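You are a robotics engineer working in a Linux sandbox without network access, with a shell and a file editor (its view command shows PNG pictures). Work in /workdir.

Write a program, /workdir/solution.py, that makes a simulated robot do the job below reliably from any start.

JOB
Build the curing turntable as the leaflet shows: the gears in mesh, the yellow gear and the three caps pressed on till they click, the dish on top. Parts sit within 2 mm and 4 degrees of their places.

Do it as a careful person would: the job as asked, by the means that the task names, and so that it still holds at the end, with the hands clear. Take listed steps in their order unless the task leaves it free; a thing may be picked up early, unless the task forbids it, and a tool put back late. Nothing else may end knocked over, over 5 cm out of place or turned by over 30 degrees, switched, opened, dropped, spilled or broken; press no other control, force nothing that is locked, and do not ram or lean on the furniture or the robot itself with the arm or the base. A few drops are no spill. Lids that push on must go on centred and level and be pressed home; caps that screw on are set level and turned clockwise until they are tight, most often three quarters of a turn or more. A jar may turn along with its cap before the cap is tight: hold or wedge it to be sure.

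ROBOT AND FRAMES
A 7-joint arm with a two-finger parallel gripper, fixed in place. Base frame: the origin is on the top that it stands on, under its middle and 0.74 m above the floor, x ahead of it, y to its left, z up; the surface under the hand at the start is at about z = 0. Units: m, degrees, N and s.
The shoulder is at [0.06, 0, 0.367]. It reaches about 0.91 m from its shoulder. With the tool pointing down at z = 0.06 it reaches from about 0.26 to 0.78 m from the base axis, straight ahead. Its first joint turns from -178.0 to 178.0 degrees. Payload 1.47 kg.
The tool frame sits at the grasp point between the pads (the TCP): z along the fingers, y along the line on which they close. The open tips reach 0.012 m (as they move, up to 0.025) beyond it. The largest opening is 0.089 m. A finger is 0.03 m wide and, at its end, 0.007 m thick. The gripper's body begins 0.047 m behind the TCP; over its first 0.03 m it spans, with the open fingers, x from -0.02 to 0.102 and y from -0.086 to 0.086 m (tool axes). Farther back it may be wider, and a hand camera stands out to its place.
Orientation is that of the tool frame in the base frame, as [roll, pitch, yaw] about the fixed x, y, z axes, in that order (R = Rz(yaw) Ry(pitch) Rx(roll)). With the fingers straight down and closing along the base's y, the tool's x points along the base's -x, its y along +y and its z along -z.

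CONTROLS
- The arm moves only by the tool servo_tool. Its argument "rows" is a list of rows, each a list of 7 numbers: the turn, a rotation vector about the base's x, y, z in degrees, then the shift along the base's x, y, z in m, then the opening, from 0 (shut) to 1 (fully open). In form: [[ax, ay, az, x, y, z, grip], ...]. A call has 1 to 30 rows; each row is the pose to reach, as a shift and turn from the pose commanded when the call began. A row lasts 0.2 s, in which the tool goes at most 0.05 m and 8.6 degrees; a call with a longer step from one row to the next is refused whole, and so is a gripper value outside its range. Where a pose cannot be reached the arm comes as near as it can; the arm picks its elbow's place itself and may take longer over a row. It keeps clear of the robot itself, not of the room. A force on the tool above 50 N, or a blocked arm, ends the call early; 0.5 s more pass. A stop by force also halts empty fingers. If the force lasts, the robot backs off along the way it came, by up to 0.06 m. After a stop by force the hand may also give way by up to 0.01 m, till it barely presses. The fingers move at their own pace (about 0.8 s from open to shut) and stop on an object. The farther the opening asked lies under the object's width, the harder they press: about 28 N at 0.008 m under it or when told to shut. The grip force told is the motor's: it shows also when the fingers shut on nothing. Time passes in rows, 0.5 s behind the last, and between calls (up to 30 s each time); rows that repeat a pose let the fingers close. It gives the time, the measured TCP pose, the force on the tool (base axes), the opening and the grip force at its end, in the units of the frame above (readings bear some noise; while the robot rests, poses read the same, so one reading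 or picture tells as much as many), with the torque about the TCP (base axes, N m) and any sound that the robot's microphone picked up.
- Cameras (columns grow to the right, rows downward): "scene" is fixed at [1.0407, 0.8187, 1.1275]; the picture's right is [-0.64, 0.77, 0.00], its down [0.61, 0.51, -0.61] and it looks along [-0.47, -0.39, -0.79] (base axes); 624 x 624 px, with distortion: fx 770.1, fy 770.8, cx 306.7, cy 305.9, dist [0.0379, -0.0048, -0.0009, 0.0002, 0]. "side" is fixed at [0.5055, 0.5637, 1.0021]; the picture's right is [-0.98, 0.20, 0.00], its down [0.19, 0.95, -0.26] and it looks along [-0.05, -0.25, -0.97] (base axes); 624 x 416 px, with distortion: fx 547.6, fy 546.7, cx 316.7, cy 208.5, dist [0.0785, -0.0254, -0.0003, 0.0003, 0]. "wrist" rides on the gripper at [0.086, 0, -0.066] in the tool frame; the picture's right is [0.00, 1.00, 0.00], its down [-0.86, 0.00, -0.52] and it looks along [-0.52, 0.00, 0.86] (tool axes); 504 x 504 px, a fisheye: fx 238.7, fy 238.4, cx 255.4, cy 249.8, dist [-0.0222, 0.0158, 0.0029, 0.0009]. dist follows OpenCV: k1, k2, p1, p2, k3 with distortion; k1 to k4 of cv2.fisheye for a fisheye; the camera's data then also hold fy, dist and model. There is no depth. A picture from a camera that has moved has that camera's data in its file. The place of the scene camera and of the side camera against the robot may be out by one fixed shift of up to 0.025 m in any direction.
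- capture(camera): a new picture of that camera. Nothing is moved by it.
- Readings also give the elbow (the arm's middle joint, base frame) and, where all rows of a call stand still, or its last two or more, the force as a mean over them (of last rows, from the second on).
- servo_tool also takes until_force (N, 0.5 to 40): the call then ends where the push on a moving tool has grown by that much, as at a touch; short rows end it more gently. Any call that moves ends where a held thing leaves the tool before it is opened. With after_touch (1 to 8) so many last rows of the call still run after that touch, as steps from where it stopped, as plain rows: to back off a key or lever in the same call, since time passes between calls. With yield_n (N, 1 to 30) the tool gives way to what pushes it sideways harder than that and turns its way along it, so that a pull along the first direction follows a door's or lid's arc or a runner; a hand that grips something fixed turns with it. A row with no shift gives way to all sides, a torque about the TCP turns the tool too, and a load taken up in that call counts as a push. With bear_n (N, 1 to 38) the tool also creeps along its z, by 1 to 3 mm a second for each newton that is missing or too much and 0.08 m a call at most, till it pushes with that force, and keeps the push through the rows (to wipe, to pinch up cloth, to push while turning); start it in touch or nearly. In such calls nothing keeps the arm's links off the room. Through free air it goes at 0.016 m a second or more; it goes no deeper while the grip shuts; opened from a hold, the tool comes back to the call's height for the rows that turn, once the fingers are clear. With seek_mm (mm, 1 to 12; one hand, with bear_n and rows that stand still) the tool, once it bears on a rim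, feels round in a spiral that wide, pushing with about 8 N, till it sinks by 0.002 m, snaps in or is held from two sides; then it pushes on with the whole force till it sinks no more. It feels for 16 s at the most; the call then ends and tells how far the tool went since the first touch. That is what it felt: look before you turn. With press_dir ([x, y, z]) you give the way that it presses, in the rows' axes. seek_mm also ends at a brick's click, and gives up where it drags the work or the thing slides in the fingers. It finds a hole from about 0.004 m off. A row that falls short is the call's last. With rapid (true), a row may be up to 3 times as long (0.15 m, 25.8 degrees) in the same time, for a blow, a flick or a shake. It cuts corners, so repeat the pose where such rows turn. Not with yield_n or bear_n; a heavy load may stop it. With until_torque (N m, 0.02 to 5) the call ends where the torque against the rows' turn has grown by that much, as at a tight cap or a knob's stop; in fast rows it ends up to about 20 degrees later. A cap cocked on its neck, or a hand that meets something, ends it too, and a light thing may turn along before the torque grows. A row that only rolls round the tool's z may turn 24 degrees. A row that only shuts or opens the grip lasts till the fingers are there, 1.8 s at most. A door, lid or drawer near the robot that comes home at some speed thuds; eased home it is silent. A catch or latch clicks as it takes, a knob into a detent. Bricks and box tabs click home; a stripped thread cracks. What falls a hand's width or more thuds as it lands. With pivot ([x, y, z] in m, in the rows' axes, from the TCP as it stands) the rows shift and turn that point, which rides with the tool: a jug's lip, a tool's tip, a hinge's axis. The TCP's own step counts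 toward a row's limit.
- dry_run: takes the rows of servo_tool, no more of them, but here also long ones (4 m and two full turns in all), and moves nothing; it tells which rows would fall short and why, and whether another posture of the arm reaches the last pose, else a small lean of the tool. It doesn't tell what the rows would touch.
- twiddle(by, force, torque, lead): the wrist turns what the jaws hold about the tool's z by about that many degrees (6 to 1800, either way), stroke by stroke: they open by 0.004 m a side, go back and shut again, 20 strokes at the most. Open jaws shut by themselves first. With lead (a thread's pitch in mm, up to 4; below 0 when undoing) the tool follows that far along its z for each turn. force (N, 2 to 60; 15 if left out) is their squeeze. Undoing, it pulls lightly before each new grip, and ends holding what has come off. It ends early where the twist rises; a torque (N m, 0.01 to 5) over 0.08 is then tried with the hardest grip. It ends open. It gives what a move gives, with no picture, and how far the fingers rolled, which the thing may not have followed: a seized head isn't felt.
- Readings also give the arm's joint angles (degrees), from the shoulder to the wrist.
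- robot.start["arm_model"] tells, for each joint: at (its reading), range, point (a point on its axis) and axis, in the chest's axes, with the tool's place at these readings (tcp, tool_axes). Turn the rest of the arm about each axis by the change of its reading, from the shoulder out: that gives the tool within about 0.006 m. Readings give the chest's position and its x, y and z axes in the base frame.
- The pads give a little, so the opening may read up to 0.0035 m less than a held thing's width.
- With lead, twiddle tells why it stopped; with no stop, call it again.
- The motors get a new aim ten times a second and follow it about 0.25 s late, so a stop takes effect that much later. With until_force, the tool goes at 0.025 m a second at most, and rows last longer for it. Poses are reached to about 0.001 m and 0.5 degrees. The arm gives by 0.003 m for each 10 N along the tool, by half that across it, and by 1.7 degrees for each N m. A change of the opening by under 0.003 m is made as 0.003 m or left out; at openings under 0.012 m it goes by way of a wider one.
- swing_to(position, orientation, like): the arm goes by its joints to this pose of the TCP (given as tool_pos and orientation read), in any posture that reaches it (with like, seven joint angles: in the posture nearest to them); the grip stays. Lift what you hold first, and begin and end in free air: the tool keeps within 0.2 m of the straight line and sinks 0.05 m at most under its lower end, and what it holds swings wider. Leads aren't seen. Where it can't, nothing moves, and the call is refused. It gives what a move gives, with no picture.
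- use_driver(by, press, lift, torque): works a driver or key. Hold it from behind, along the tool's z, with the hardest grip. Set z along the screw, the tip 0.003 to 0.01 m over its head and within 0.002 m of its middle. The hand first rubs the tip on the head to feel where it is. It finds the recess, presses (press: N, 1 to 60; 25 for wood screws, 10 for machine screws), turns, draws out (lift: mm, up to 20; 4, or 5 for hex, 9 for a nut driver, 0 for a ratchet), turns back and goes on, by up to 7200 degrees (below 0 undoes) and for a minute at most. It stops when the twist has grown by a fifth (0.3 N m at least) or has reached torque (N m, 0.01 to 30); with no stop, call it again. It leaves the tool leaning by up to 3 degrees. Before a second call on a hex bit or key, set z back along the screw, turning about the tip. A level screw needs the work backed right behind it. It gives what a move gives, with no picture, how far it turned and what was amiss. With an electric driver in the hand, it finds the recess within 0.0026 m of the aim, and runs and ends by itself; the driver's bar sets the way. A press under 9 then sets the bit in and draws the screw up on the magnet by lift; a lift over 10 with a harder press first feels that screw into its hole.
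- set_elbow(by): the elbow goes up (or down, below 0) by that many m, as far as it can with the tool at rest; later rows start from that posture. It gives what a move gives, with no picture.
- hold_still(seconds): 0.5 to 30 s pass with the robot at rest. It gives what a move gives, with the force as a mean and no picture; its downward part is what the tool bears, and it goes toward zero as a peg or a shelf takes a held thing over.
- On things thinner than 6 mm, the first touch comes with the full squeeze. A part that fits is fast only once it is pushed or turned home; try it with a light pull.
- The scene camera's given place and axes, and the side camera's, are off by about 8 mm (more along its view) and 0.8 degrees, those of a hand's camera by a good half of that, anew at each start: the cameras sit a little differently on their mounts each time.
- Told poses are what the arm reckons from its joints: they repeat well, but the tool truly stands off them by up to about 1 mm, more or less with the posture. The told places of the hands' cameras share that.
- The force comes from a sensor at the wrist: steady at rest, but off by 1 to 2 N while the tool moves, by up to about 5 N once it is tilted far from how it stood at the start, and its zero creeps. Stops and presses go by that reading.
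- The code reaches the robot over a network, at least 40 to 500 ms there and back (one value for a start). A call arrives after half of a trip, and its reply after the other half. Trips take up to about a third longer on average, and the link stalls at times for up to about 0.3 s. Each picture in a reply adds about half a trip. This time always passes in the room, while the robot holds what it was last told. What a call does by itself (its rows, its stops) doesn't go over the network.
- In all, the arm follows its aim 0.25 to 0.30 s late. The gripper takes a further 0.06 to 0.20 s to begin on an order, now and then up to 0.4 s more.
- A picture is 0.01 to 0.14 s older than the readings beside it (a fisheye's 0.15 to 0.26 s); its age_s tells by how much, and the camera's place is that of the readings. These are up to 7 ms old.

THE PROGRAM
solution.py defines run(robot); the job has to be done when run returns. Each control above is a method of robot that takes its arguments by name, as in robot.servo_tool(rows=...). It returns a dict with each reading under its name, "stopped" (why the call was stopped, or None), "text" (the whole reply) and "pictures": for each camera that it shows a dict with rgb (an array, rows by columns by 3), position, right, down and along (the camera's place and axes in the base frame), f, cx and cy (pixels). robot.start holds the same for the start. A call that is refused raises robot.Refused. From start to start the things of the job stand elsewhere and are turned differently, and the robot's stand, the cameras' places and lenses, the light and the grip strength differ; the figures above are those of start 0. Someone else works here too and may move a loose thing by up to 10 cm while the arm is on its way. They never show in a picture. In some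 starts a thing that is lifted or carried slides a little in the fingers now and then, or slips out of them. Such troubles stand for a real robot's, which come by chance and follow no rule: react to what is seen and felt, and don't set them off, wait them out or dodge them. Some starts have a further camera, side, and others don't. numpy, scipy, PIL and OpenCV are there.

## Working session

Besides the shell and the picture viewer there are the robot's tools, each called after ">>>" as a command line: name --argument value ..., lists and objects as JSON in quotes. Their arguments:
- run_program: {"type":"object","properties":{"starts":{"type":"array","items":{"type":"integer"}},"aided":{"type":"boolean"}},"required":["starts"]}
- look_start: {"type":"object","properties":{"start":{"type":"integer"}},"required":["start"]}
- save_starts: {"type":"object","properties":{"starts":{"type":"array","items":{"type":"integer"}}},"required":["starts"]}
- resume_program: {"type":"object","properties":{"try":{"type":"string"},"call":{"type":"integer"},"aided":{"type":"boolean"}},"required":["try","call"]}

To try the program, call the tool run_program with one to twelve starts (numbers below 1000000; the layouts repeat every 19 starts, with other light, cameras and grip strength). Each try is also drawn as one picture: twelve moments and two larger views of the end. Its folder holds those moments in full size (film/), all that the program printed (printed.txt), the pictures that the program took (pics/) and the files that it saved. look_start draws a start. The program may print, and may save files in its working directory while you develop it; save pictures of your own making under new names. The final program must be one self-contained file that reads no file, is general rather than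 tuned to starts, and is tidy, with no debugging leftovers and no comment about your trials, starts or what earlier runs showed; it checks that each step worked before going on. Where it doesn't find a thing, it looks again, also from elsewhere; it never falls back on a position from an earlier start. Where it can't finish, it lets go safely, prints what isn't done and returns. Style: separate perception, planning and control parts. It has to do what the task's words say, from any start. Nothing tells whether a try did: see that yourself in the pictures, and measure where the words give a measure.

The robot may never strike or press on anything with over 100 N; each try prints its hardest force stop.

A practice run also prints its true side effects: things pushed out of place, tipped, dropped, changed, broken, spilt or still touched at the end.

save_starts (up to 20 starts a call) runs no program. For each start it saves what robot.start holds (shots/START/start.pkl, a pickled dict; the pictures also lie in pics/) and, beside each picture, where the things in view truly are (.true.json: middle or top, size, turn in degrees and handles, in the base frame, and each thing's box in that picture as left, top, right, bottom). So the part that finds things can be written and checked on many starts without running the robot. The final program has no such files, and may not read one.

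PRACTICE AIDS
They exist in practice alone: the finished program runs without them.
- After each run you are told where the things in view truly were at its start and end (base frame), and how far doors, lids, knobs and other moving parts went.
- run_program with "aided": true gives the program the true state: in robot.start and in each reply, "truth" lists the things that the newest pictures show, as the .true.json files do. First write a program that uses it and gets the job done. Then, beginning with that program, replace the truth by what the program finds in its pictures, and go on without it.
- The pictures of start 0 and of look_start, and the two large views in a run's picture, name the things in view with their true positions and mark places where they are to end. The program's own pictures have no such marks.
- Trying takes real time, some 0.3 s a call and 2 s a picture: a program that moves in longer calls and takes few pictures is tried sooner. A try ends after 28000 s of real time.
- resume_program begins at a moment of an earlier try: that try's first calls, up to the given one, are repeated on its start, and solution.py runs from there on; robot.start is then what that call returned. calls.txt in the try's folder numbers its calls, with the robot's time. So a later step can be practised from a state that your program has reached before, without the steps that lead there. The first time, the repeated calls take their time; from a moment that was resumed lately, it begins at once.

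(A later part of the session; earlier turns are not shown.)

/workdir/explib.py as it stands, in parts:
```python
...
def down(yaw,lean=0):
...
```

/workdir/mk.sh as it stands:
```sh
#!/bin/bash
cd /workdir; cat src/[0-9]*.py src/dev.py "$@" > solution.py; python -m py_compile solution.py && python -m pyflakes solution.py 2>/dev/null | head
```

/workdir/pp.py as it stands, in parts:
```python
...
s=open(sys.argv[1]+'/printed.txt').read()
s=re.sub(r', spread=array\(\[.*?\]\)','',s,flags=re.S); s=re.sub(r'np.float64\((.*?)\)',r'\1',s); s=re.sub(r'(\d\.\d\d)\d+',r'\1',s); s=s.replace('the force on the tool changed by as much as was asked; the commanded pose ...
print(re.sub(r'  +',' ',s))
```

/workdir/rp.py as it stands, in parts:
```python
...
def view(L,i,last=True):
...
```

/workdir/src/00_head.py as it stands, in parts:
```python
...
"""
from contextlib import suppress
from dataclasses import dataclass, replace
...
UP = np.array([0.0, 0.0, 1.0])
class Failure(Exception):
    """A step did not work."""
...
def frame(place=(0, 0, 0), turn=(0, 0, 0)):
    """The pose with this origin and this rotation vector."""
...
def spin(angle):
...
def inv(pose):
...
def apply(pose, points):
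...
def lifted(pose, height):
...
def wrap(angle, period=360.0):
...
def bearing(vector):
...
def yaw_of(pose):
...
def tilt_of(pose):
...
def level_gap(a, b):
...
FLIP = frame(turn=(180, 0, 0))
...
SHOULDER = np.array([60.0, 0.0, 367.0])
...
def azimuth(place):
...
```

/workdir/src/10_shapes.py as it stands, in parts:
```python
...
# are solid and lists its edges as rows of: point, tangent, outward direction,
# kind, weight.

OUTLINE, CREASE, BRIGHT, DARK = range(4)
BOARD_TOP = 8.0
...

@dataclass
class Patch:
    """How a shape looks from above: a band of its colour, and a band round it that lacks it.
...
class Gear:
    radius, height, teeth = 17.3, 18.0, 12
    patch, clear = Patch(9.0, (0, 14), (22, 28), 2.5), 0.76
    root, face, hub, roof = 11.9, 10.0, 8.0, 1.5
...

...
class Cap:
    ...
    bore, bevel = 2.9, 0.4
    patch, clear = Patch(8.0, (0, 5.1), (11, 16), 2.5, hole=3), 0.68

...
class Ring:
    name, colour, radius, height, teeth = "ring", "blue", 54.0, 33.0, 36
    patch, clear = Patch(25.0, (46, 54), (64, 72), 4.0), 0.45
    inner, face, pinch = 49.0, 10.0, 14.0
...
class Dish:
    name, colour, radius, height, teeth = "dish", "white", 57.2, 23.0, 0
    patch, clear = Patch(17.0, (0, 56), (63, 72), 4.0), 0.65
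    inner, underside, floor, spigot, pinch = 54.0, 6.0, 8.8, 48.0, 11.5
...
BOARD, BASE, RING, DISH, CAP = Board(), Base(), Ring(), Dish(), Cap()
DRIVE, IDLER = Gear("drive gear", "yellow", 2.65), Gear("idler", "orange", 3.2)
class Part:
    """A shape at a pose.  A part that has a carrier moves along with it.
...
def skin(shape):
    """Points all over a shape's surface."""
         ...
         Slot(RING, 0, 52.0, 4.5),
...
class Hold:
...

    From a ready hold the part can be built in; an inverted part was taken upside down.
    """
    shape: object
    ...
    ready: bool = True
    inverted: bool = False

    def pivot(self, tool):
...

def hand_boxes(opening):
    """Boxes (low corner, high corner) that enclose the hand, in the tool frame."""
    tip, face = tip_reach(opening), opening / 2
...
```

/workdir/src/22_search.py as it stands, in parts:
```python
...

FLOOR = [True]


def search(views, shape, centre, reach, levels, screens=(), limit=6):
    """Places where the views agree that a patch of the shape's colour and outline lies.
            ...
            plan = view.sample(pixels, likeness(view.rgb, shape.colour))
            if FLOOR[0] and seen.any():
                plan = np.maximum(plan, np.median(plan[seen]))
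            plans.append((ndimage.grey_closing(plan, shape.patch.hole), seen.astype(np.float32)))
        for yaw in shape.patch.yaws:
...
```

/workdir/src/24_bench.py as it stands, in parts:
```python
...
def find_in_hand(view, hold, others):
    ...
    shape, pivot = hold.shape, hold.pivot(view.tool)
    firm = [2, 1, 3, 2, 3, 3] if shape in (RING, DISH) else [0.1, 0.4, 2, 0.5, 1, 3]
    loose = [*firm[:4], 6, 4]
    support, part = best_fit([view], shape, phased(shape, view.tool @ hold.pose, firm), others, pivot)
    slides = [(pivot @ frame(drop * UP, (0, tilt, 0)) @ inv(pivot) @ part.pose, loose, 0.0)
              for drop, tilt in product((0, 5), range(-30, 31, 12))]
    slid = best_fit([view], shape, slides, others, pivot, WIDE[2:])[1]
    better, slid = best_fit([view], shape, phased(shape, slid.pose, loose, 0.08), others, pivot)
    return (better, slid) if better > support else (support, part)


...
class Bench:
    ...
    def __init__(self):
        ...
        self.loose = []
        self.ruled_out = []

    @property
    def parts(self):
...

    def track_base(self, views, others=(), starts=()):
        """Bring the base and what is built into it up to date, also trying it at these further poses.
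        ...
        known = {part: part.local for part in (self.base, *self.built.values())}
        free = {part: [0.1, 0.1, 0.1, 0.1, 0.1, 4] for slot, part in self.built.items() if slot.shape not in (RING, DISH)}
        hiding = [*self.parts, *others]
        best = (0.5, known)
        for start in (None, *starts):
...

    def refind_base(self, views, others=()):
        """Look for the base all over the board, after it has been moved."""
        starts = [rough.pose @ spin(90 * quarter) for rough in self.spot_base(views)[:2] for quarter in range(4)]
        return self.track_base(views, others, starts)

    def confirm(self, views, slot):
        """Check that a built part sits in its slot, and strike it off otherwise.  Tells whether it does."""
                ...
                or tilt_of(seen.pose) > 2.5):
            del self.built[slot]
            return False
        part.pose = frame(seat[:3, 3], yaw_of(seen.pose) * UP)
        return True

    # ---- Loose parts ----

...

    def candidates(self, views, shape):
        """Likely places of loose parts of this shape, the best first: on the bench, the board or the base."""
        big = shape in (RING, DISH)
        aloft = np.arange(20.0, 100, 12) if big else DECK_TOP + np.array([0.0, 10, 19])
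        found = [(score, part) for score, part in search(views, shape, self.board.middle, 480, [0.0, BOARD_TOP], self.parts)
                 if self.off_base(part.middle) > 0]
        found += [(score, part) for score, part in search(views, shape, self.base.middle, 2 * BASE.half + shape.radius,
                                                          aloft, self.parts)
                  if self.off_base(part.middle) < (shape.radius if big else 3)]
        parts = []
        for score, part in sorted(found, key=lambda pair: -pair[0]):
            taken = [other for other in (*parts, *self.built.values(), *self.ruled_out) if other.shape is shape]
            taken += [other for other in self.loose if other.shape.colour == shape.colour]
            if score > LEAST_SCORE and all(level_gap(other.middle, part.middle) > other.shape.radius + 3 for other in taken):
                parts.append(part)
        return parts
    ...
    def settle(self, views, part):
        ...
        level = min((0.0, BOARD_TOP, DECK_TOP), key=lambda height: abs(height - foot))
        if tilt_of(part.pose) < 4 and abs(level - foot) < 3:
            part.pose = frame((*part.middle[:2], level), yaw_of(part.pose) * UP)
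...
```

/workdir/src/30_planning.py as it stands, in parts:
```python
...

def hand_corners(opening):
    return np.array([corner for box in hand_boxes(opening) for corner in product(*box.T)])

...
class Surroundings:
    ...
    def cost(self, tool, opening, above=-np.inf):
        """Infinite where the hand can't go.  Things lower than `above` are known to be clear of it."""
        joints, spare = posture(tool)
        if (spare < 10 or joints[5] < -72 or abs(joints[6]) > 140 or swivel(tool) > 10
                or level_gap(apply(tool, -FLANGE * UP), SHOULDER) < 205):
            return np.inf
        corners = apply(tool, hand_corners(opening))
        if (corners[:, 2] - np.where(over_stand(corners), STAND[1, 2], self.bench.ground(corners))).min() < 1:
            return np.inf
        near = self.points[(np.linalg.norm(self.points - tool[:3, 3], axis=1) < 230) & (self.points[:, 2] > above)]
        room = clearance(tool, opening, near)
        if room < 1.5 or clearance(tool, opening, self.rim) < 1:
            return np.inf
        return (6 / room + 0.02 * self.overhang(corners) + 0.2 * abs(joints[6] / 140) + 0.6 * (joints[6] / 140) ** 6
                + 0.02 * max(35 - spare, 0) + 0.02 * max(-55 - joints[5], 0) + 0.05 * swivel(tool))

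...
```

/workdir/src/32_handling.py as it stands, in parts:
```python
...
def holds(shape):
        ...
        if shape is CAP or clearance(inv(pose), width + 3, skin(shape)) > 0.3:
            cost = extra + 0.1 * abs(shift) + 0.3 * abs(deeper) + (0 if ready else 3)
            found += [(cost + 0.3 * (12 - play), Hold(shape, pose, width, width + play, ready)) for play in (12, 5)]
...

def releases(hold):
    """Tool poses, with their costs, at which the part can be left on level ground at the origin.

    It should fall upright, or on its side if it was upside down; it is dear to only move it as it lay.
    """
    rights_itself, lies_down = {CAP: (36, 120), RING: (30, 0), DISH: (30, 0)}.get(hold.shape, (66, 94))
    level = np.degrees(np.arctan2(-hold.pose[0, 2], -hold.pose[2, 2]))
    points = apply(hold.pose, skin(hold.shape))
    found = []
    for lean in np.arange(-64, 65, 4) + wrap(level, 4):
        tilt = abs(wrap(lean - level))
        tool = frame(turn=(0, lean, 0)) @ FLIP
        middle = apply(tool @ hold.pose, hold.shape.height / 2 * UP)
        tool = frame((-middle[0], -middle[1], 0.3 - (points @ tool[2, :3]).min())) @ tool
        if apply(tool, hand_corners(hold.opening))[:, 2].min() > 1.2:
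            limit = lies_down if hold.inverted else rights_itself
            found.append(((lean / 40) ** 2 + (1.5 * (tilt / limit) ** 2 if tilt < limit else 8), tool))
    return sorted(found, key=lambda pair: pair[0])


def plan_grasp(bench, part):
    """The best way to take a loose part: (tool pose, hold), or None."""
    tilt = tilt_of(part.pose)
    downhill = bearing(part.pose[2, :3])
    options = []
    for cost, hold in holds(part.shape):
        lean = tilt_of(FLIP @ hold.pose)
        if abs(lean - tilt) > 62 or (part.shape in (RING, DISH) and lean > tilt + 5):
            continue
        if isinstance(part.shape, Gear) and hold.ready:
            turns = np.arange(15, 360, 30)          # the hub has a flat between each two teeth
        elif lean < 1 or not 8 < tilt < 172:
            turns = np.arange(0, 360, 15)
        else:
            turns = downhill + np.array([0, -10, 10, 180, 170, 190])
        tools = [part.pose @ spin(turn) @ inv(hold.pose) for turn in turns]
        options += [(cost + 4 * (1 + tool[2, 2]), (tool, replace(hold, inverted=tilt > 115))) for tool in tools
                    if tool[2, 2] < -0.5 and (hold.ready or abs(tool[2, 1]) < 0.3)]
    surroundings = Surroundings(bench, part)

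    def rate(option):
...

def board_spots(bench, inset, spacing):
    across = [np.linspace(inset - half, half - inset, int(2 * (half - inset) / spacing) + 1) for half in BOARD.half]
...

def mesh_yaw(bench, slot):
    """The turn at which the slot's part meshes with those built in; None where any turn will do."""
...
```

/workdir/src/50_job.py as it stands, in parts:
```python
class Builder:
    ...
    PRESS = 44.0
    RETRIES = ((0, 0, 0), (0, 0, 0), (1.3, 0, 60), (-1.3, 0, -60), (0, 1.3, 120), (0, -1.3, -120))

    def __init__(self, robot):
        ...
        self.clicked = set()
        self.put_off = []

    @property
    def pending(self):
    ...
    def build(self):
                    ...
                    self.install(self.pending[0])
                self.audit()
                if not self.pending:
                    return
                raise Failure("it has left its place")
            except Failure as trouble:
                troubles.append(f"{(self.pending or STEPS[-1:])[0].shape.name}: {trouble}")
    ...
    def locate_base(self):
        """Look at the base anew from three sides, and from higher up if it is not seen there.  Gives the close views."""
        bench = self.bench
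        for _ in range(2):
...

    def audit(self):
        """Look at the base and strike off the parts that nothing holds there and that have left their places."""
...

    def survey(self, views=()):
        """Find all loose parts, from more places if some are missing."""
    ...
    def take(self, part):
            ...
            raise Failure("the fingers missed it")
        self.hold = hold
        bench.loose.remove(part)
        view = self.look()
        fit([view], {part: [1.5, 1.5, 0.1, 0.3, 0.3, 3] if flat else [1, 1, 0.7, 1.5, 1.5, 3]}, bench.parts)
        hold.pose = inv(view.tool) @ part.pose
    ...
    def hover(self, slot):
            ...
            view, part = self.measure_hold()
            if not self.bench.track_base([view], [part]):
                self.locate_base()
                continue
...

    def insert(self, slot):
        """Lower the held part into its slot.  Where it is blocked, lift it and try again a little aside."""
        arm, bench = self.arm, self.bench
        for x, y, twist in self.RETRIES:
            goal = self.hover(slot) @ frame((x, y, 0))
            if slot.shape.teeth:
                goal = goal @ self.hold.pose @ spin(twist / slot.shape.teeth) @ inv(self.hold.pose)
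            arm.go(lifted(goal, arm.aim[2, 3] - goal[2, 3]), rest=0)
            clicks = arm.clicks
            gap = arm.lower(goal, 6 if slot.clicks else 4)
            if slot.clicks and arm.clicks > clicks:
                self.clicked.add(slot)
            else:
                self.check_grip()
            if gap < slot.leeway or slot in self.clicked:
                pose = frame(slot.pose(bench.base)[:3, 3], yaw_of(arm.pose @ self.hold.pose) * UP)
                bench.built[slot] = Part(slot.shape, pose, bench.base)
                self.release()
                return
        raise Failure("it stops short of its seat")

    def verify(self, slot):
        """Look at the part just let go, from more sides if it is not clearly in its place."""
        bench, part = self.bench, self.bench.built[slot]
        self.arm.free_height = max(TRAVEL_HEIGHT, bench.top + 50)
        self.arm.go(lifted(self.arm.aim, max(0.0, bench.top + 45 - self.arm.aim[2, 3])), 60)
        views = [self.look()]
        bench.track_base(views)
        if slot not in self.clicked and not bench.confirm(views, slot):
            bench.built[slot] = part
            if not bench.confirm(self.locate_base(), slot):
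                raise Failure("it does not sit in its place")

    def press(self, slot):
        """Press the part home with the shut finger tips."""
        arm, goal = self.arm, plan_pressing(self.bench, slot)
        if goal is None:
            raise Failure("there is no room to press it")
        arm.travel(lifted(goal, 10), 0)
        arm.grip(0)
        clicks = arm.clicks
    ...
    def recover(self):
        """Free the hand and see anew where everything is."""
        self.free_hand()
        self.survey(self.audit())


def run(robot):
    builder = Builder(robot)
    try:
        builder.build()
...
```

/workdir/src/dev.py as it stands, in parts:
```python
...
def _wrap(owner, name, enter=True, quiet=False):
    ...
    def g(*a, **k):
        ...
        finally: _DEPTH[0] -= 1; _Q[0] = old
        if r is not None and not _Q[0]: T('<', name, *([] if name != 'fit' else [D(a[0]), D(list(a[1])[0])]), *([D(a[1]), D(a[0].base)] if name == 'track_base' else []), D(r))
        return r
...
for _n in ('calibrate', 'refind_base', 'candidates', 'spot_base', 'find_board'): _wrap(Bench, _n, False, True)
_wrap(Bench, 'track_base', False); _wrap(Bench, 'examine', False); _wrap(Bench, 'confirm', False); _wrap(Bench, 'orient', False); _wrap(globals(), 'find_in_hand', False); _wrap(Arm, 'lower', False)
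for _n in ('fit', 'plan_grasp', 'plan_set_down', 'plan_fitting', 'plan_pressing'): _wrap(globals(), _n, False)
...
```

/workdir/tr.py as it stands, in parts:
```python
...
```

```bash
cd /workdir; for r in 014_start10 014_start11; do python tr.py $r '> carry|> measure|< measure|> hover|< hover|candidates|track_base|locate_base|audit|board|base\[' > x.txt; n=$(grep -n "can't be fitted" x.txt | head -1 | cut -d: -f1); s=$(awk -v n=$n 'NR<n && /< plan_grasp/ {s=NR} END{print s}' x.txt); sed -n "$s,$((n+48))p" x.txt | sed 's/stopped in row.*/TOUCH/; s/ T \[[^]]*\]//' | cut -c1-130; echo; done; cat runs/01[34]*/trace.txt | grep -oE ' w1[56]\.[0-9]' | sort | uniq -c
```

```text
   < plan_grasp ([577.5 -81.8 36.6] h27 l11, hold[8. 0. 27.46] ax[0. -0. -1.] )
   #247 496.1 [581.6 -79.6 60.8] F [-0.3 0.6 0.1] w26.1
   (v51) cap[581.4 -80. 13.6] y-122.8 t11.1 0.61
   #249 499.4 [578.3 -81.4 36.4] F [-0.4 0.6 0.4] w26.1
   #250 501.2 [578.4 -81.5 36.4] F [-0.3 0.6 0.2] w13.9
   (v52) cap[580.9 -80.2 13.6] y-122.7 t12.0 0.43
 > insert cap@2
   < plan_fitting [397.1 -30.2 106.5] h-3 l1
    #252 508.5 [396.7 -30.4 124.7] F [-0.4 0.1 0. ] w13.9
     < best_fit (0.61, cap[404.6 -31. 102.4] y-153.1 t0.2)
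     < best_fit (0.78, cap[404.5 -31.1 102.5] y-152.8 t12.5)
     < best_fit (0.70, cap[404.5 -31.1 102.5] y-152.4 t12.7)
    < find_in_hand (0.70, cap[404.5 -31.1 102.5] y-152.4 t12.7)
   < plan_fitting [401.9 -30.3 107.6] h-2 l12
   ! hover Failure("it can't be fitted as it is held")
  ! insert Failure("it can't be fitted as it is held")
 ! install Failure("it can't be fitted as it is held")
> recover 
 > free_hand 
  #254 511.0 [396.7 -30.4 124.6] F [-0.4 0.1 0.1] w13.9
  > set_down 
   < plan_set_down [512.7 -36. 37.2] h-25 l0
    #255 538.6 [512.2 -36.3 48.3] F [-0.8 0.2 0.3] w13.9
    #256 539.9 [512.2 -36.3 48.4] F [-0.7 0.2 0.3] w13.9
    #257 543.4 [513. -36.2 36.3] F [-1. 0.3 1.2] w13.9 TOUCH
    #258 544.7 [513.2 -36.2 36.3] F [-0.6 0.2 0.6] w13.9
    #259 546.1 [513. -36.2 36.3] F [0.6 -0.3 2.3] w13.9
    #260 547.6 [512.6 -35.8 36.6] F [-0.3 0.1 1.6] w13.9
   < lower -0.83
   > release 
    #261 549.4 [513. -35.9 36.6] F [-0.7 0.2 0.6] w26.1
    #262 551.1 [513.1 -36.3 61.3] F [-0.5 0.5 0.3] w26.1
  < set_down cap[519.2 -39. 13.5] y0.0
   < best_fit (0.77, idler[361.1 -2.6 70.6] y-29.9 t0.1)
  < confirm True
   < best_fit (0.78, idler[405.2 -30.4 70.7] y-59.3 t0.3)
  < confirm True
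 > survey (v54, v55, v56)
  (v54, v55, v56, v57, v58, v59, v60) ring[471.3 -146.8 24.5] y-0.0 0.58
  (v54, v55, v56, v57, v58, v59, v60) dish[223.7 101.7 19.5] y0.0 0.82
> install cap@2
 > fetch cap
  > take cap[523.4 -39.6 13.5] y0.0
   > inspect cap[523.4 -39.6 13.5] y0.0
     < best_fit (0.68, cap[521.2 -39.7 12.8] y7.3)
     (v61, v62) cap[521.3 -39.8 13.5] y7.3 0.68
    < examine 1.00
    < orient True
   < plan_grasp ([521.3 -39.8 35.5] h-38 l0, hold[0. 0. 27.46] ax[-0. -0. -1.] )
   #294 611.8 [521.3 -39.6 60.6] F [-0.3 0.5 0.4] w26.1
   (v63) cap[521.9 -39.9 13.5] y7.3 0.04
   ! take Failure('it has been moved')
  ! fetch Failure('it has been moved')
 ! install Failure('it has been moved')
> recover 
 > free_hand 
  #296 613.6 [521.1 -39.6 60.7] F [-0.4 0.5 0.1] w26.1
   < best_fit (0.79, idler[361.1 -2.5 70.3] y-29.9)
  < confirm True
   < best_fit (0.80, idler[405.4 -30.4 70.3] y-59.5 t0.5)
  < confirm True
 > survey (v64, v65, v66)
  (v64, v65, v66, v67, v68, v69, v70) ring[471.4 -146.9 24.5] y0.0 0.60

   < plan_grasp ([321.2 -513.6 37.1] h-17 l13, hold[8. -0. 27.46] ax[-0. -0. -1.] )
   #430 855.4 [326.2 -515.1 61.3] F [0. -0.4 0.6] w26.0
   (v80) cap[324.5 -515.3 13.8] y117.2 t13.0 0.64
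   #432 858.9 [322.2 -514. 36.7] F [0.1 -0.5 0.8] w26.0
   #433 860.8 [322.2 -514. 36.8] F [-0. -0.5 0.7] w14.1
   (v81) cap[324.2 -514.8 13.8] y117.3 t13.4 0.45
 > insert cap@3
   < plan_fitting [246.2 -383.2 106.3] h-28 l1
    #435 867.7 [246.5 -383.2 123.5] F [0.1 -0.2 0.7] w14.1
     < best_fit (0.58, cap[253.4 -386.4 100.9] y106.6 t0.4)
     < best_fit (0.71, cap[253.3 -386.4 101. ] y105.7 t13.9)
     < best_fit (0.61, cap[253.3 -386.4 101. ] y106.2 t14.3)
    < find_in_hand (0.61, cap[253.3 -386.4 101. ] y106.2 t14.3)
   < plan_fitting [252. -386. 107.9] h-29 l14
   ! hover Failure("it can't be fitted as it is held")
  ! insert Failure("it can't be fitted as it is held")
 ! install Failure("it can't be fitted as it is held")
> recover 
 > free_hand 
  #437 870.3 [246.5 -383.3 123.5] F [-0.1 -0.4 0.5] w14.1
  > set_down 
   < plan_set_down [335.1 -284.9 37.6] h-66 l2
    #438 905.1 [335.7 -284.8 48.8] F [0.1 -0.3 0.6] w14.1
    #439 906.3 [335.7 -284.7 48.9] F [0.1 -0.3 0.6] w14.1
    #440 909.7 [335.2 -284.8 36.9] F [-0.1 -0.3 0.9] w14.1 TOUCH
    #441 911.0 [335.2 -284.8 36.9] F [0.1 -0.2 0.9] w14.1
    #442 912.5 [335.3 -284.9 36.9] F [-0.6 0.4 3.5] w14.1
    #443 914.0 [335.3 -284.9 36.9] F [0.1 -0.3 0.9] w14.1
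   < lower -0.76
   > release 
    #444 915.7 [335.3 -284.9 36.9] F [0.1 -0.3 0.7] w26.0
    #445 917.5 [335.4 -285.6 62.1] F [0.1 -0.2 0.9] w26.0
  < set_down cap[337.9 -290.8 13.5] y0.0
   < best_fit (0.79, idler[253.3 -386.8 70.7] y22.6 t0.3)
  < confirm True
 > survey (v83, v84, v85)
  (v83, v84, v85, v86, v87, v88, v89) ring[211.5 -571.7 24.5] y-0.0 0.60
  (v83, v84, v85, v86, v87, v88, v89) dish[231.3 -221.9 19.5] y0.0 0.79
> install cap@3
 > fetch cap
  > take cap[338.9 -291.8 13.5] y0.0
   > inspect cap[338.9 -291.8 13.5] y0.0
     < best_fit (0.68, cap[338.5 -292.2 13.5] y-12.5)
     (v90, v91) cap[338.5 -292.1 13.5] y-12.5 0.67
    < examine 1.00
    < orient True
   < plan_grasp ([338.5 -292.1 35.5] h-72 l0, hold[-0. -0. 27.46] ax[-0. -0. -1.] )
   #477 978.3 [338.5 -292. 60.4] F [0.5 0. 0.7] w26.0
   (v92) cap[338.4 -292.1 13.5] y-12.5 0.80
   #479 981.8 [338.3 -291.9 35.8] F [0.1 -0.5 0.8] w26.0
   #480 983.7 [338.2 -291.9 35.8] F [0.1 -0.3 0.8] w14.1
   (v93) cap[338.1 -291.9 13.5] y-12.5 0.66
 > insert cap@3
   < plan_fitting [253.4 -386.8 106.8] h-72 l0
    #482 987.1 [310.4 -321.9 88.9] F [0.1 -0.2 0.4] w0.0 TOUCH
    ! carry Failure('it slipped out of the fingers')
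   ! hover Failure('it slipped out of the fingers')
  ! insert Failure('it slipped out of the fingers')
 ! install Failure('it slipped out of the fingers')
> recover 
 > free_hand 
  #483 988.4 [310.4 -322. 89.2] F [0.2 -0.2 0.7] w0.0
   < best_fit (0.73, idler[253.4 -387. 70.9] y22.3 t0.5)

    139  w15.5
    357  w15.6
    142  w15.7
      6  w16.0
      4  w16.6
      2  w16.7
      8  w16.8
      6  w16.9
```

```bash
cd /workdir; cp -r src src_v2; python - <<'E'
def sub(p,*pairs):
    p='src/'+p; s=open(p).read()
    for a,b in pairs:
        assert s.count(a)==1,(p,a,s.count(a))
        s=s.replace(a,b)
    open(p,'w').write(s)
sub('22_search.py',("FLOOR = [True]\n\n\n",""),
("""            if FLOOR[0] and seen.any():
                plan = np.maximum(plan, np.median(plan[seen]))
""","""            plan = np.maximum(plan, np.median(plan[seen]) if seen.any() else 0)
"""))
sub('10_shapes.py',
("# kind, weight.\n","# kind, weight.  `clear` is the support that a clear sight of it gets; let go\n# at a tilt under one of its `tipping` angles, it falls into a more upright stance.\n"),
("patch, clear = Patch(9.0, (0, 14), (22, 28), 2.5), 0.76","patch, clear, tipping = Patch(9.0, (0, 14), (22, 28), 2.5), 0.76, (66, 94, 135)"),
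("patch, clear = Patch(8.0, (0, 5.1), (11, 16), 2.5, hole=3), 0.68","patch, clear, tipping = Patch(8.0, (0, 5.1), (11, 16), 2.5, hole=3), 0.68, (36, 120)"),
("patch, clear = Patch(25.0, (46, 54), (64, 72), 4.0), 0.45","patch, clear, tipping = Patch(25.0, (46, 54), (64, 72), 4.0), 0.45, (30,)"),
("patch, clear = Patch(17.0, (0, 56), (63, 72), 4.0), 0.65","patch, clear, tipping = Patch(17.0, (0, 56), (63, 72), 4.0), 0.65, (30,)"),
("@dataclass\nclass Hold:","@dataclass(eq=False)\nclass Hold:"),
("    From a ready hold the part can be built in; an inverted part was taken upside down.\n","    From a ready hold the part can be built in; `lay` is the tilt at which it was found.\n"),
("    inverted: bool = False\n","    lay: float = 0.0\n"),
("def hand_boxes(opening):","@cache\ndef hand_boxes(opening):"),
)
sub('30_planning.py',("def hand_corners(opening):","@cache\ndef hand_corners(opening):"),
("""        joints, spare = posture(tool)
        if (spare < 10 or joints[5] < -72 or abs(joints[6]) > 140 or swivel(tool) > 10
                or level_gap(apply(tool, -FLANGE * UP), SHOULDER) < 205):
            return np.inf
        corners = apply(tool, hand_corners(opening))
        if (corners[:, 2] - np.where(over_stand(corners), STAND[1, 2], self.bench.ground(corners))).min() < 1:
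            return np.inf
""","""        corners = apply(tool, hand_corners(opening))
        if (corners[:, 2] - np.where(over_stand(corners), STAND[1, 2], self.bench.ground(corners))).min() < 1:
            return np.inf
        if swivel(tool) > 10 or level_gap(apply(tool, -FLANGE * UP), SHOULDER) < 205:
            return np.inf
        joints, spare = posture(tool)
        if spare < 10 or joints[5] < -72 or abs(joints[6]) > 140:
            return np.inf
"""))
s=open('src/32_handling.py').read()
a=s.index("def releases(hold):"); b=s.index("def board_spots")
s=s[:a]+'''def releases(hold):
    """Tool poses, with their costs, at which the part can be let go over level ground at the origin; the cheapest first.

    It should tip into a more upright stance: it is dear to only move it as it lay.
    """
    limit = max(angle for angle in hold.shape.tipping if angle < hold.lay - 15 or angle == hold.shape.tipping[0])
    level = np.degrees(np.arctan2(-hold.pose[0, 2], -hold.pose[2, 2]))
    points, corners = apply(hold.pose, skin(hold.shape)), hand_corners(hold.opening)
    found = []
    for lean in np.arange(-64, 65, 4) + wrap(level, 4):
        tilt = abs(wrap(lean - level))
        tool = frame(turn=(0, lean, 0)) @ FLIP
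        lowest = (points @ tool[2, :3]).min()
        drop = max(0.0, lowest + 1.5 - (corners @ tool[2, :3]).min())
        if drop < 16:
            middle = apply(tool @ hold.pose, hold.shape.height / 2 * UP)
            tool[:3, 3] = -middle[0], -middle[1], 0.3 + drop - lowest
            outcome = 1.5 * (tilt / limit) ** 2 if tilt < limit else 8
            found.append(((lean / 40) ** 2 + outcome + drop / (15 if hold.lay > 115 else 4), tool))
    return sorted(found, key=lambda pair: pair[0])


def plan_grasp(bench, part):
    """The best way to take a loose part: (tool pose, hold), or None."""
    tilt, downhill = tilt_of(part.pose), bearing(part.pose[2, :3])
    surroundings = Surroundings(bench, part)
    spun = cache(lambda turn: part.pose @ spin(turn))
    options = []
    for cost, hold in holds(part.shape):
        lean = tilt_of(FLIP @ hold.pose)
        if abs(lean - tilt) > 62 or (part.shape in (RING, DISH) and lean > tilt + 5):
            continue
        if isinstance(part.shape, Gear) and hold.ready:
            turns = np.arange(15, 360, 30)          # the hub has a flat between each two teeth
        elif lean < 1 or not 8 < tilt < 172:
            turns = np.arange(0, 360, 15)
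        else:
            turns = downhill + np.array([0, -10, 10, 180, 170, 190])
        tools = np.array([spun(turn) for turn in turns]) @ inv(hold.pose)
        lowest = (tools[:, 2, :3] @ hand_corners(hold.opening).T).min(1) + tools[:, 2, 3]
        tools = tools[(lowest > bench.ground(part.points).min() + 1) & (tools[:, 2, 2] < -0.5)
                      & (hold.ready | (np.abs(tools[:, 2, 1]) < 0.3))]
        hold = replace(hold, lay=tilt)
        options += [(cost + 4 * (1 + tool[2, 2]), (tool, hold)) for tool in tools]
    release_cost = cache(lambda hold: 0 if hold.ready else min((cost for cost, _ in releases(hold)), default=np.inf))

    def rate(option):
        tool, hold = option
        cost = surroundings.cost(tool, hold.opening)
        if np.isfinite(cost):
            cost = max(cost, surroundings.cost(tool @ frame(-APPROACH * UP), hold.opening)) + release_cost(hold)
        return cost

    best = cheapest(options, rate)
    return best and (best[0], replace(best[1], pose=inv(best[0]) @ part.pose))


'''+s[b:]
s=s.replace("(lowest > bench.ground(part.points).min() + 1)","(lowest > ground + 1)").replace("    spun = cache(","    ground = bench.ground(part.points).min()\n    spun = cache(")
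a=s.index("    options = []\n    for (own, spot), (cost, tool), turn"); b=s.index("def mesh_yaw")
s=s[:a]+'''    roll = roll_of(start)
    options = [(own + cost + abs(turn - roll) / 300, (spot, turn, tool))
               for (own, spot), (cost, tool), turn in product(spots, releases(hold), range(-140, 141, 20))
               if abs(turn * tool[0, 2]) < 14]

    def placed(spot, turn, tool):
        return frame(spot, (azimuth(spot) + turn) * UP) @ tool

    best = cheapest(options, lambda option: surroundings.cost(placed(*option), hold.opening))
    return best and placed(*best)


'''+s[b:]
open('src/32_handling.py','w').write(s)

sub('24_bench.py',
("""    support, part = best_fit([view], shape, phased(shape, view.tool @ hold.pose, firm), others, pivot)
""","""    starts = phased if shape is RING else lambda _, *start: [start]
    support, part = best_fit([view], shape, starts(shape, view.tool @ hold.pose, firm, 0.0), others, pivot)
"""),
("""    better, slid = best_fit([view], shape, phased(shape, slid.pose, loose, 0.08), others, pivot)
    return (better, slid) if better > support else (support, part)
""","""    better, slid = best_fit([view], shape, starts(shape, slid.pose, loose, 0.08), others, pivot)
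    moved = tilt_of(inv(part.pose) @ slid.pose) > 6 or np.linalg.norm(part.middle - slid.middle) > 2.5
    return (better, slid) if moved and better > support else (support, part)
"""),
("[0.1, 0.4, 2, 0.5, 1, 3]","[0.1, 0.4, 2, 0.5, 1, 1.5]"),
("loose = [*firm[:4], 6, 4]","loose = [*firm[:4], 6, firm[5]]"),
("""        self.ruled_out = []
""","""        self.ruled_out = []
        self.handled = set()
"""),
("""        free = {part: [0.1, 0.1, 0.1, 0.1, 0.1, 4] for slot, part in self.built.items() if slot.shape not in (RING, DISH)}
        hiding = [*self.parts, *others]
""","""        free = {part: [0.1, 0.1, 0.1, 0.1, 0.1, 0.3 if held else 2] for slot, part in self.built.items()
                if slot.shape not in (RING, DISH)}
        hiding = [*self.parts, *held]
"""),
("def track_base(self, views, others=(), starts=()):","def track_base(self, views, held=(), starts=()):"),
("""    def refind_base(self, views, others=()):""","""    def track_ring(self, views, held):
        \"\"\"Bring the base up to date by the ring on it, for when little else of it shows.  Tells whether that was seen.\"\"\"
        ring = self.built[STEPS[-2]]
        support, seen = best_fit(views, RING, [(ring.pose, [2, 2, 0, 0, 0, 0], 0.0)], [*self.besides(ring), *held])
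        if support > 0.8 * RING.clear:
            self.base.pose = frame(seen.middle - ring.middle) @ self.base.pose
        return support > 0.8 * RING.clear

    def refind_base(self, views):"""),
("return self.track_base(views, others, starts)","return self.track_base(views, starts=starts)"),
)
s=open('src/24_bench.py').read()
a=s.index("    def confirm(self"); b=s.index("    # ---- Loose parts")
s=s[:a]+'''    def covered(self, part):
        return any(other.middle[2] > part.middle[2] + 8 and level_gap(other.middle, part.middle) < other.shape.radius - 3
                   for other in self.besides(part) if other.shape is not RING)

    def confirm(self, views, slot, tolerance=2.5):
        """Check that a built part sits in its slot, and strike it off otherwise.  Tells whether it does."""
        part, seat = self.built[slot], slot.pose(self.base)
        slack = [3, 3, 4, 4, 4, 3] if slot.shape in (RING, DISH) else [0.3, 0.3, 4, 0.5, 0.5, 3]
        start = seat @ spin(yaw_of(part.local))
        support, seen = best_fit(views, slot.shape, phased(slot.shape, start, slack), self.besides(part))
        offset = seen.middle - apply(seat, slot.shape.height / 2 * UP)
        if (support < 0.7 * slot.shape.clear or abs(offset[2]) > slot.leeway or np.hypot(*offset[:2]) > tolerance
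                or tilt_of(seen.pose) > 3):
            del self.built[slot]
            if support > slot.shape.clear:
                self.loose.append(seen)
            return False
        part.pose = frame(seat[:3, 3] + offset * [1, 1, 0], yaw_of(seen.pose) * UP)
        return True

'''+s[b:]
a=s.index("    def candidates(self"); b=s.index("        parts = []\n        for score, part in sorted(found")
s=s[:a]+'''    def candidates(self, views, shape):
        """Likely places of loose parts of this shape, the best first.

        They lie on the bench or on the board; one that the hand has had may also lie on the base.
        """
        found = [(score, part) for level, side in ((0.0, 1), (BOARD_TOP, -1))
                 for score, part in search(views, shape, self.board.middle, 480, [level], self.parts)
                 if self.off_base(part.middle) > 0 and side * self.off_board(part.middle) > -5]
        if shape in self.handled:
            big = shape in (RING, DISH)
            levels = np.arange(20.0, 100, 12) if big else DECK_TOP + np.array([0.0, 10, 19])
            found += [(score + 0.1 * big, part) for score, part
                      in search(views, shape, self.base.middle, 2 * BASE.half + shape.radius, levels, self.parts)
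                      if self.off_base(part.middle) < (shape.radius if big else 3)]
'''+s[b:]
s=s.replace("        if tilt_of(part.pose) < 4 and abs(level - foot) < 3:","        if tilt_of(part.pose) < (20 if part.shape is CAP else 4) and abs(level - foot) < 3:")
open('src/24_bench.py','w').write(s)

sub('50_job.py',
("""    RETRIES = ((0, 0, 0), (0, 0, 0), (1.3, 0, 60), (-1.3, 0, -60), (0, 1.3, 120), (0, -1.3, -120))
""","""    SHIFTS = ((0, 0), (0, 0), (1.3, 0), (-1.3, 0), (0, 1.3), (0, -1.3))
    TWISTS = (0, 1 / 6, -1 / 6, 1 / 3, -1 / 3, 1 / 2)
"""),
("""        self.put_off = []
""","""        self.put_off = []
        self.tries = Counter()
"""),
("""                self.audit()
                if not self.pending:
                    return
                raise Failure("it has left its place")
""","""                return
"""),
("""        self.hold = hold
        bench.loose.remove(part)
""","""        self.hold = hold
        bench.loose.remove(part)
        bench.handled.add(part.shape)
"""),
("""            if not self.bench.track_base([view], [part]):
""","""            track = self.bench.track_ring if slot.shape is DISH else self.bench.track_base
            if not track([view], [part]):
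"""),
("""        self.free_hand()
        self.survey(self.audit())
""","""        self.free_hand()
        bench, views = self.bench, self.locate_base()
        self.survey(views)
        open_to_view = [slot for slot, part in bench.built.items() if slot not in self.clicked and not bench.covered(part)]
        if not all([bench.confirm(views, slot) for slot in open_to_view]):
            self.survey(views)
"""))
s=open('src/50_job.py').read()
a=s.index("    def audit(self"); b=s.index("    def survey(self")
s=s[:a]+s[b:]
a=s.index("    def insert(self"); b=s.index("    def press(self")
s=s[:a]+'''    def insert(self, slot):
        """Lower the held part into its slot.

        Where it stops on the teeth of others, try again a little turned; where it stops higher, a little aside.
        """
        arm, bench, shape = self.arm, self.bench, slot.shape
        shifts, twists = list(self.SHIFTS), list(self.TWISTS)
        while shifts and twists:
            goal = self.hover(slot) @ frame((*shifts[0], 0))
            goal = goal @ self.hold.pose @ spin(360 * twists[0] / max(shape.teeth, 1)) @ inv(self.hold.pose)
            arm.go(lifted(goal, arm.aim[2, 3] - goal[2, 3]), rest=0)
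            clicks = arm.clicks
            gap = arm.lower(goal, 6 if slot.clicks else 4)
            if slot.clicks and arm.clicks > clicks:
                self.clicked.add(slot)
            else:
                self.check_grip()
            if gap < slot.leeway or slot in self.clicked:
                pose = frame(slot.pose(bench.base)[:3, 3], yaw_of(arm.pose @ self.hold.pose) * UP)
                bench.built[slot] = Part(shape, pose, bench.base)
                self.release()
                return
            (twists if shape in (IDLER, RING) and gap < shape.face + 3 else shifts).pop(0)
        raise Failure("it stops short of its seat")

    def verify(self, slot):
        """Look at the part just let go: first from where the hand is, and from all sides if that leaves a doubt."""
        bench, part = self.bench, self.bench.built[slot]
        tolerance = min(1.4 + 0.3 * self.tries[slot], 2.5)
        self.tries[slot] += 1
        self.arm.free_height = max(TRAVEL_HEIGHT, bench.top + 50)
        self.arm.go(lifted(self.arm.aim, max(0.0, bench.top + 45 - self.arm.aim[2, 3])), 60)
        if slot.shape is not DISH:
            views = [self.look()]
            if bench.track_base(views) and (slot in self.clicked or bench.seated(views, slot, tolerance)):
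                return
        views = self.locate_base()
        if slot not in self.clicked and not bench.seated(views, slot, tolerance):
            del bench.built[slot]
            raise Failure("it does not sit in its place")

'''.replace("bench, part = self.bench, self.bench.built[slot]","bench = self.bench")+s[b:]
s=s.replace("""        open_to_view = [slot for slot, part in bench.built.items() if slot not in self.clicked and not bench.covered(part)]
        if not all([bench.confirm(views, slot) for slot in open_to_view]):
            self.survey(views)
""","""        unseated = [slot for slot, part in bench.built.items()
                    if not (slot in self.clicked or bench.covered(part) or bench.seated(views, slot))]
        for slot in unseated:
            del bench.built[slot]
        if unseated:
            self.survey(views)
""")
open('src/50_job.py','w').write(s)
sub('24_bench.py',("    def confirm(self, views, slot, tolerance=2.5):\n        \"\"\"Check that a built part sits in its slot, and strike it off otherwise.  Tells whether it does.\"\"\"","    def seated(self, views, slot, tolerance=2.5):\n        \"\"\"Whether a built part is seen to sit in its slot; if so, its pose is brought up to date.\"\"\""),
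("""            del self.built[slot]
            if support > slot.shape.clear:
                self.loose.append(seen)
""",""))
sub('00_head.py',("from contextlib import suppress","from collections import Counter\nfrom contextlib import suppress"))
sub('dev.py',("_wrap(Bench, 'confirm', False)","_wrap(Bench, 'seated', False); _wrap(Bench, 'track_ring', False)"),("if name == 'track_base'","if name in ('track_base', 'track_ring')"))
E
./mk.sh; python t11.py 013_start3 013_start9 013_start4 | sed 's/array//g; s/np.float64//g' | tr -s ' '
```

```text
lying cap [ 148.88 -670.09 36.96] -8 0 [-13.5 0. 21.96] -> (([ 161.61, -514.83, 36.15]), 0, 6, 'part tilt', 96, (36.0)) [3.25 7.49]
inv cap [ 150.79 -662.09 35.38] 82 5 [-0.48 0. 16.48] -> (([ 160.01, -504.77, 36.18]), 80, 1, 'part tilt', 176, (25.0)) [17.93 7.95]
inv idler [ 151.39 -659.59 41.1 ] 127 10 [-0.87 0. 15.49] -> (([ 327.38, -287.59, 39. ]), 0, 38, 'part tilt', 132, (-62.0)) [23.54 1.19]
inv idler41 [ 148.88 -659.11 42.93] -8 1 [-3.21 0. 16.58] -> (([ 332. , -567.76, 38.31]), 0, 48, 'part tilt', 92, (-41.0)) [5.2 3.93]
lying cap [550.44 -59.33 36.18] -83 5 [-13.48 0. 22.44] -> (([592.3 , -95.67, 36.9 ]), 0, 53, 'part tilt', 32, (-62.0)) [10.29 0.3 ]
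inv cap [551.8 -50.8 35.38] -39 5 [-0.48 0. 16.48] -> (([547.54, -40.15, 36.19]), -40, 1, 'part tilt', 176, (23.0)) [45.15 5.74]
inv idler [552.95 -51.95 41.1 ] -39 10 [-0.87 -0. 15.49] -> (([502.95, -10.5 , 39. ]), 0, 38, 'part tilt', 132, (-53.0)) [47.26 0.57]
inv idler41 [553.16 -49.83 42.53] -77 11 [-3.83 0. 17.2 ] -> (([501.93, -10.47, 40.49]), 0, 38, 'part tilt', 92, (-53.0)) [8.35 0.65]
lying cap [415.15 325.22 37.61] -132 10 [-13.5 0. 22.96] -> (([489.59, 344.45, 35.86]), 0, 58, 'part tilt', 32, (-68.0)) [11.13 0.41]
inv cap [413.08 333.22 35.38] -43 5 [-0.48 0. 16.48] -> (([440.75, 313.68, 36.18]), -40, 1, 'part tilt', 176, (23.0)) [47.65 4.75]
inv idler [406.22 328.28 40.18] 2 20 [ 1.71 -0. 15.72] -> (([450.06, 321.67, 40.93]), 0, 28, 'part tilt', 132, (70.0)) [39.13 1.7 ]
inv idler41 [408.45 332.83 42.53] 39 11 [ 3.83 0. 17.2 ] -> (([455.98, 319.21, 40.49]), -19, 38, 'part tilt', 92, (85.0)) [10.06 1.6 ]
```

```bash
cd /workdir; python - <<'E'
s=open('src/32_handling.py').read()
s=s.replace("found.append(((lean / 40) ** 2 + outcome","found.append(((lean / 40) ** 2 + (lean / 48) ** 4 + outcome").replace("if tilt < limit else 8","if tilt < limit else 12")
a=s.index("def plan_grasp"); b=s.index("def board_spots")
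s=s[:a]+'''def grasps(part, ground, ready):
    """Tool poses and holds, with their costs, that take the part from above and keep off the ground."""
    tilt, downhill = tilt_of(part.pose), bearing(part.pose[2, :3])
    spun = cache(lambda turn: part.pose @ spin(turn))
    for cost, hold in holds(part.shape):
        lean = tilt_of(FLIP @ hold.pose)
        if hold.ready != ready or abs(lean - tilt) > 62 or (part.shape in (RING, DISH) and lean > tilt + 5):
            continue
        if isinstance(part.shape, Gear) and ready:
            turns = np.arange(15, 360, 30)          # the hub has a flat between each two teeth
        elif lean < 1 or not 8 < tilt < 172:
            turns = np.arange(0, 360, 15)
        else:
            turns = downhill + np.array([0, -10, 10, 180, 170, 190])
        tools = np.array([spun(turn) for turn in turns]) @ inv(hold.pose)
        lowest = (tools[:, 2, :3] @ hand_corners(hold.opening).T).min(1) + tools[:, 2, 3]
        tools = tools[(lowest > ground + 1) & (tools[:, 2, 2] < -0.5) & (ready | (np.abs(tools[:, 2, 1]) < 0.3))]
        hold = replace(hold, lay=tilt)
        if len(tools) and not ready:
            cost += min((own for own, _ in releases(hold)), default=np.inf)
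        yield from ((cost + 4 * (1 + tool[2, 2]), (tool, hold)) for tool in tools)


def plan_grasp(bench, part):
    """The best way to take a loose part, in a ready hold if there is room for one: (tool pose, hold), or None."""
    surroundings = Surroundings(bench, part)

    def rate(option):
        tool, hold = option
        cost = surroundings.cost(tool, hold.opening)
        return cost if np.isinf(cost) else max(cost, surroundings.cost(tool @ frame(-APPROACH * UP), hold.opening))

    for ready in (True, False):
        best = cheapest(grasps(part, bench.ground(part.points).min(), ready), rate)
        if best:
            return best[0], replace(best[1], pose=inv(best[0]) @ part.pose)
    return None


'''+s[b:]
s=s.replace("cost = extra + 0.1 * abs(shift) + 0.3 * abs(deeper) + (0 if ready else 3)","cost = extra + 0.1 * abs(shift) + 0.3 * abs(deeper)")
open('src/32_handling.py','w').write(s)
E
./mk.sh; python t11.py 013_start3 013_start9 013_start4 | sed 's/array//g; s/np.float64//g' | tr -s ' '
```

```text
lying cap [ 148.88 -671.98 36.18] -8 5 [-13.48 -0. 22.44] -> (([ 334.78, -573.58, 36.9 ]), 0, 53, 'part tilt', 32, (-48.0)) [0.85 1.05]
inv cap [ 148.88 -660.14 38.89] -8 30 [-8.25 -0. 18.2 ] -> (([ 308.21, -216.1 , 38.9 ]), -19, 34, 'part tilt', 116, (53.0)) [0.3 4.28]
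inv idler [ 150.69 -655.35 40.18] -23 20 [ 1.71 -0. 15.72] -> (([ 284.64, -515.31, 40.87]), 0, 28, 'part tilt', 132, (81.0)) [7.24 1.5 ]
inv idler41 [ 148.88 -662.66 42.68] -8 9 [-3.83 0. 17.2 ] -> (([ 326.68, -286.84, 40.74]), 0, 38, 'part tilt', 92, (-62.0)) [1.57 0.93]
lying cap [550.44 -61.31 36.23] -83 10 [-13.42 0. 23.92] -> (([593.3 , -95.85, 37.73]), 0, 48, 'part tilt', 32, (-54.0)) [0.74 0.39]
inv cap [546.28 -49.44 38.62] 6 35 [-7.85 0. 18.46] -> (([551.64, -63.23, 38.91]), -19, 29, 'part tilt', 116, (68.0)) [1. 3.17]
inv idler [543.7 -47.64 40.18] -9 20 [ 1.71 -0. 15.72] -> (([487.22, -29.51, 40.87]), -19, 28, 'part tilt', 132, (57.0)) [7.92 3.39]
inv idler41 [553.16 -49.83 42.53] -77 11 [-3.83 0. 17.2 ] -> (([501.93, -10.47, 40.49]), 0, 38, 'part tilt', 92, (-53.0)) [1.28 0.43]
lying cap [411.16 329.41 36.63] -133 10 [-5.42 0. 22.92] -> (([468.54, 343.38, 37.73]), 0, 48, 'part tilt', 32, (-56.0)) [1.19 0.48]
inv cap [408.22 330.28 38.62] 2 35 [-7.85 -0. 18.46] -> (([456.38, 326.88, 38.91]), 0, 29, 'part tilt', 116, (73.0)) [0.84 2.04]
inv idler [406.22 328.28 40.18] 2 20 [ 1.71 -0. 15.72] -> (([450.06, 321.67, 40.93]), 0, 28, 'part tilt', 132, (70.0)) [2.57 1.47]
inv idler41 [408.45 332.83 42.53] 39 11 [ 3.83 0. 17.2 ] -> (([455.98, 319.21, 40.49]), -19, 38, 'part tilt', 92, (85.0)) [1.57 1.58]
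```

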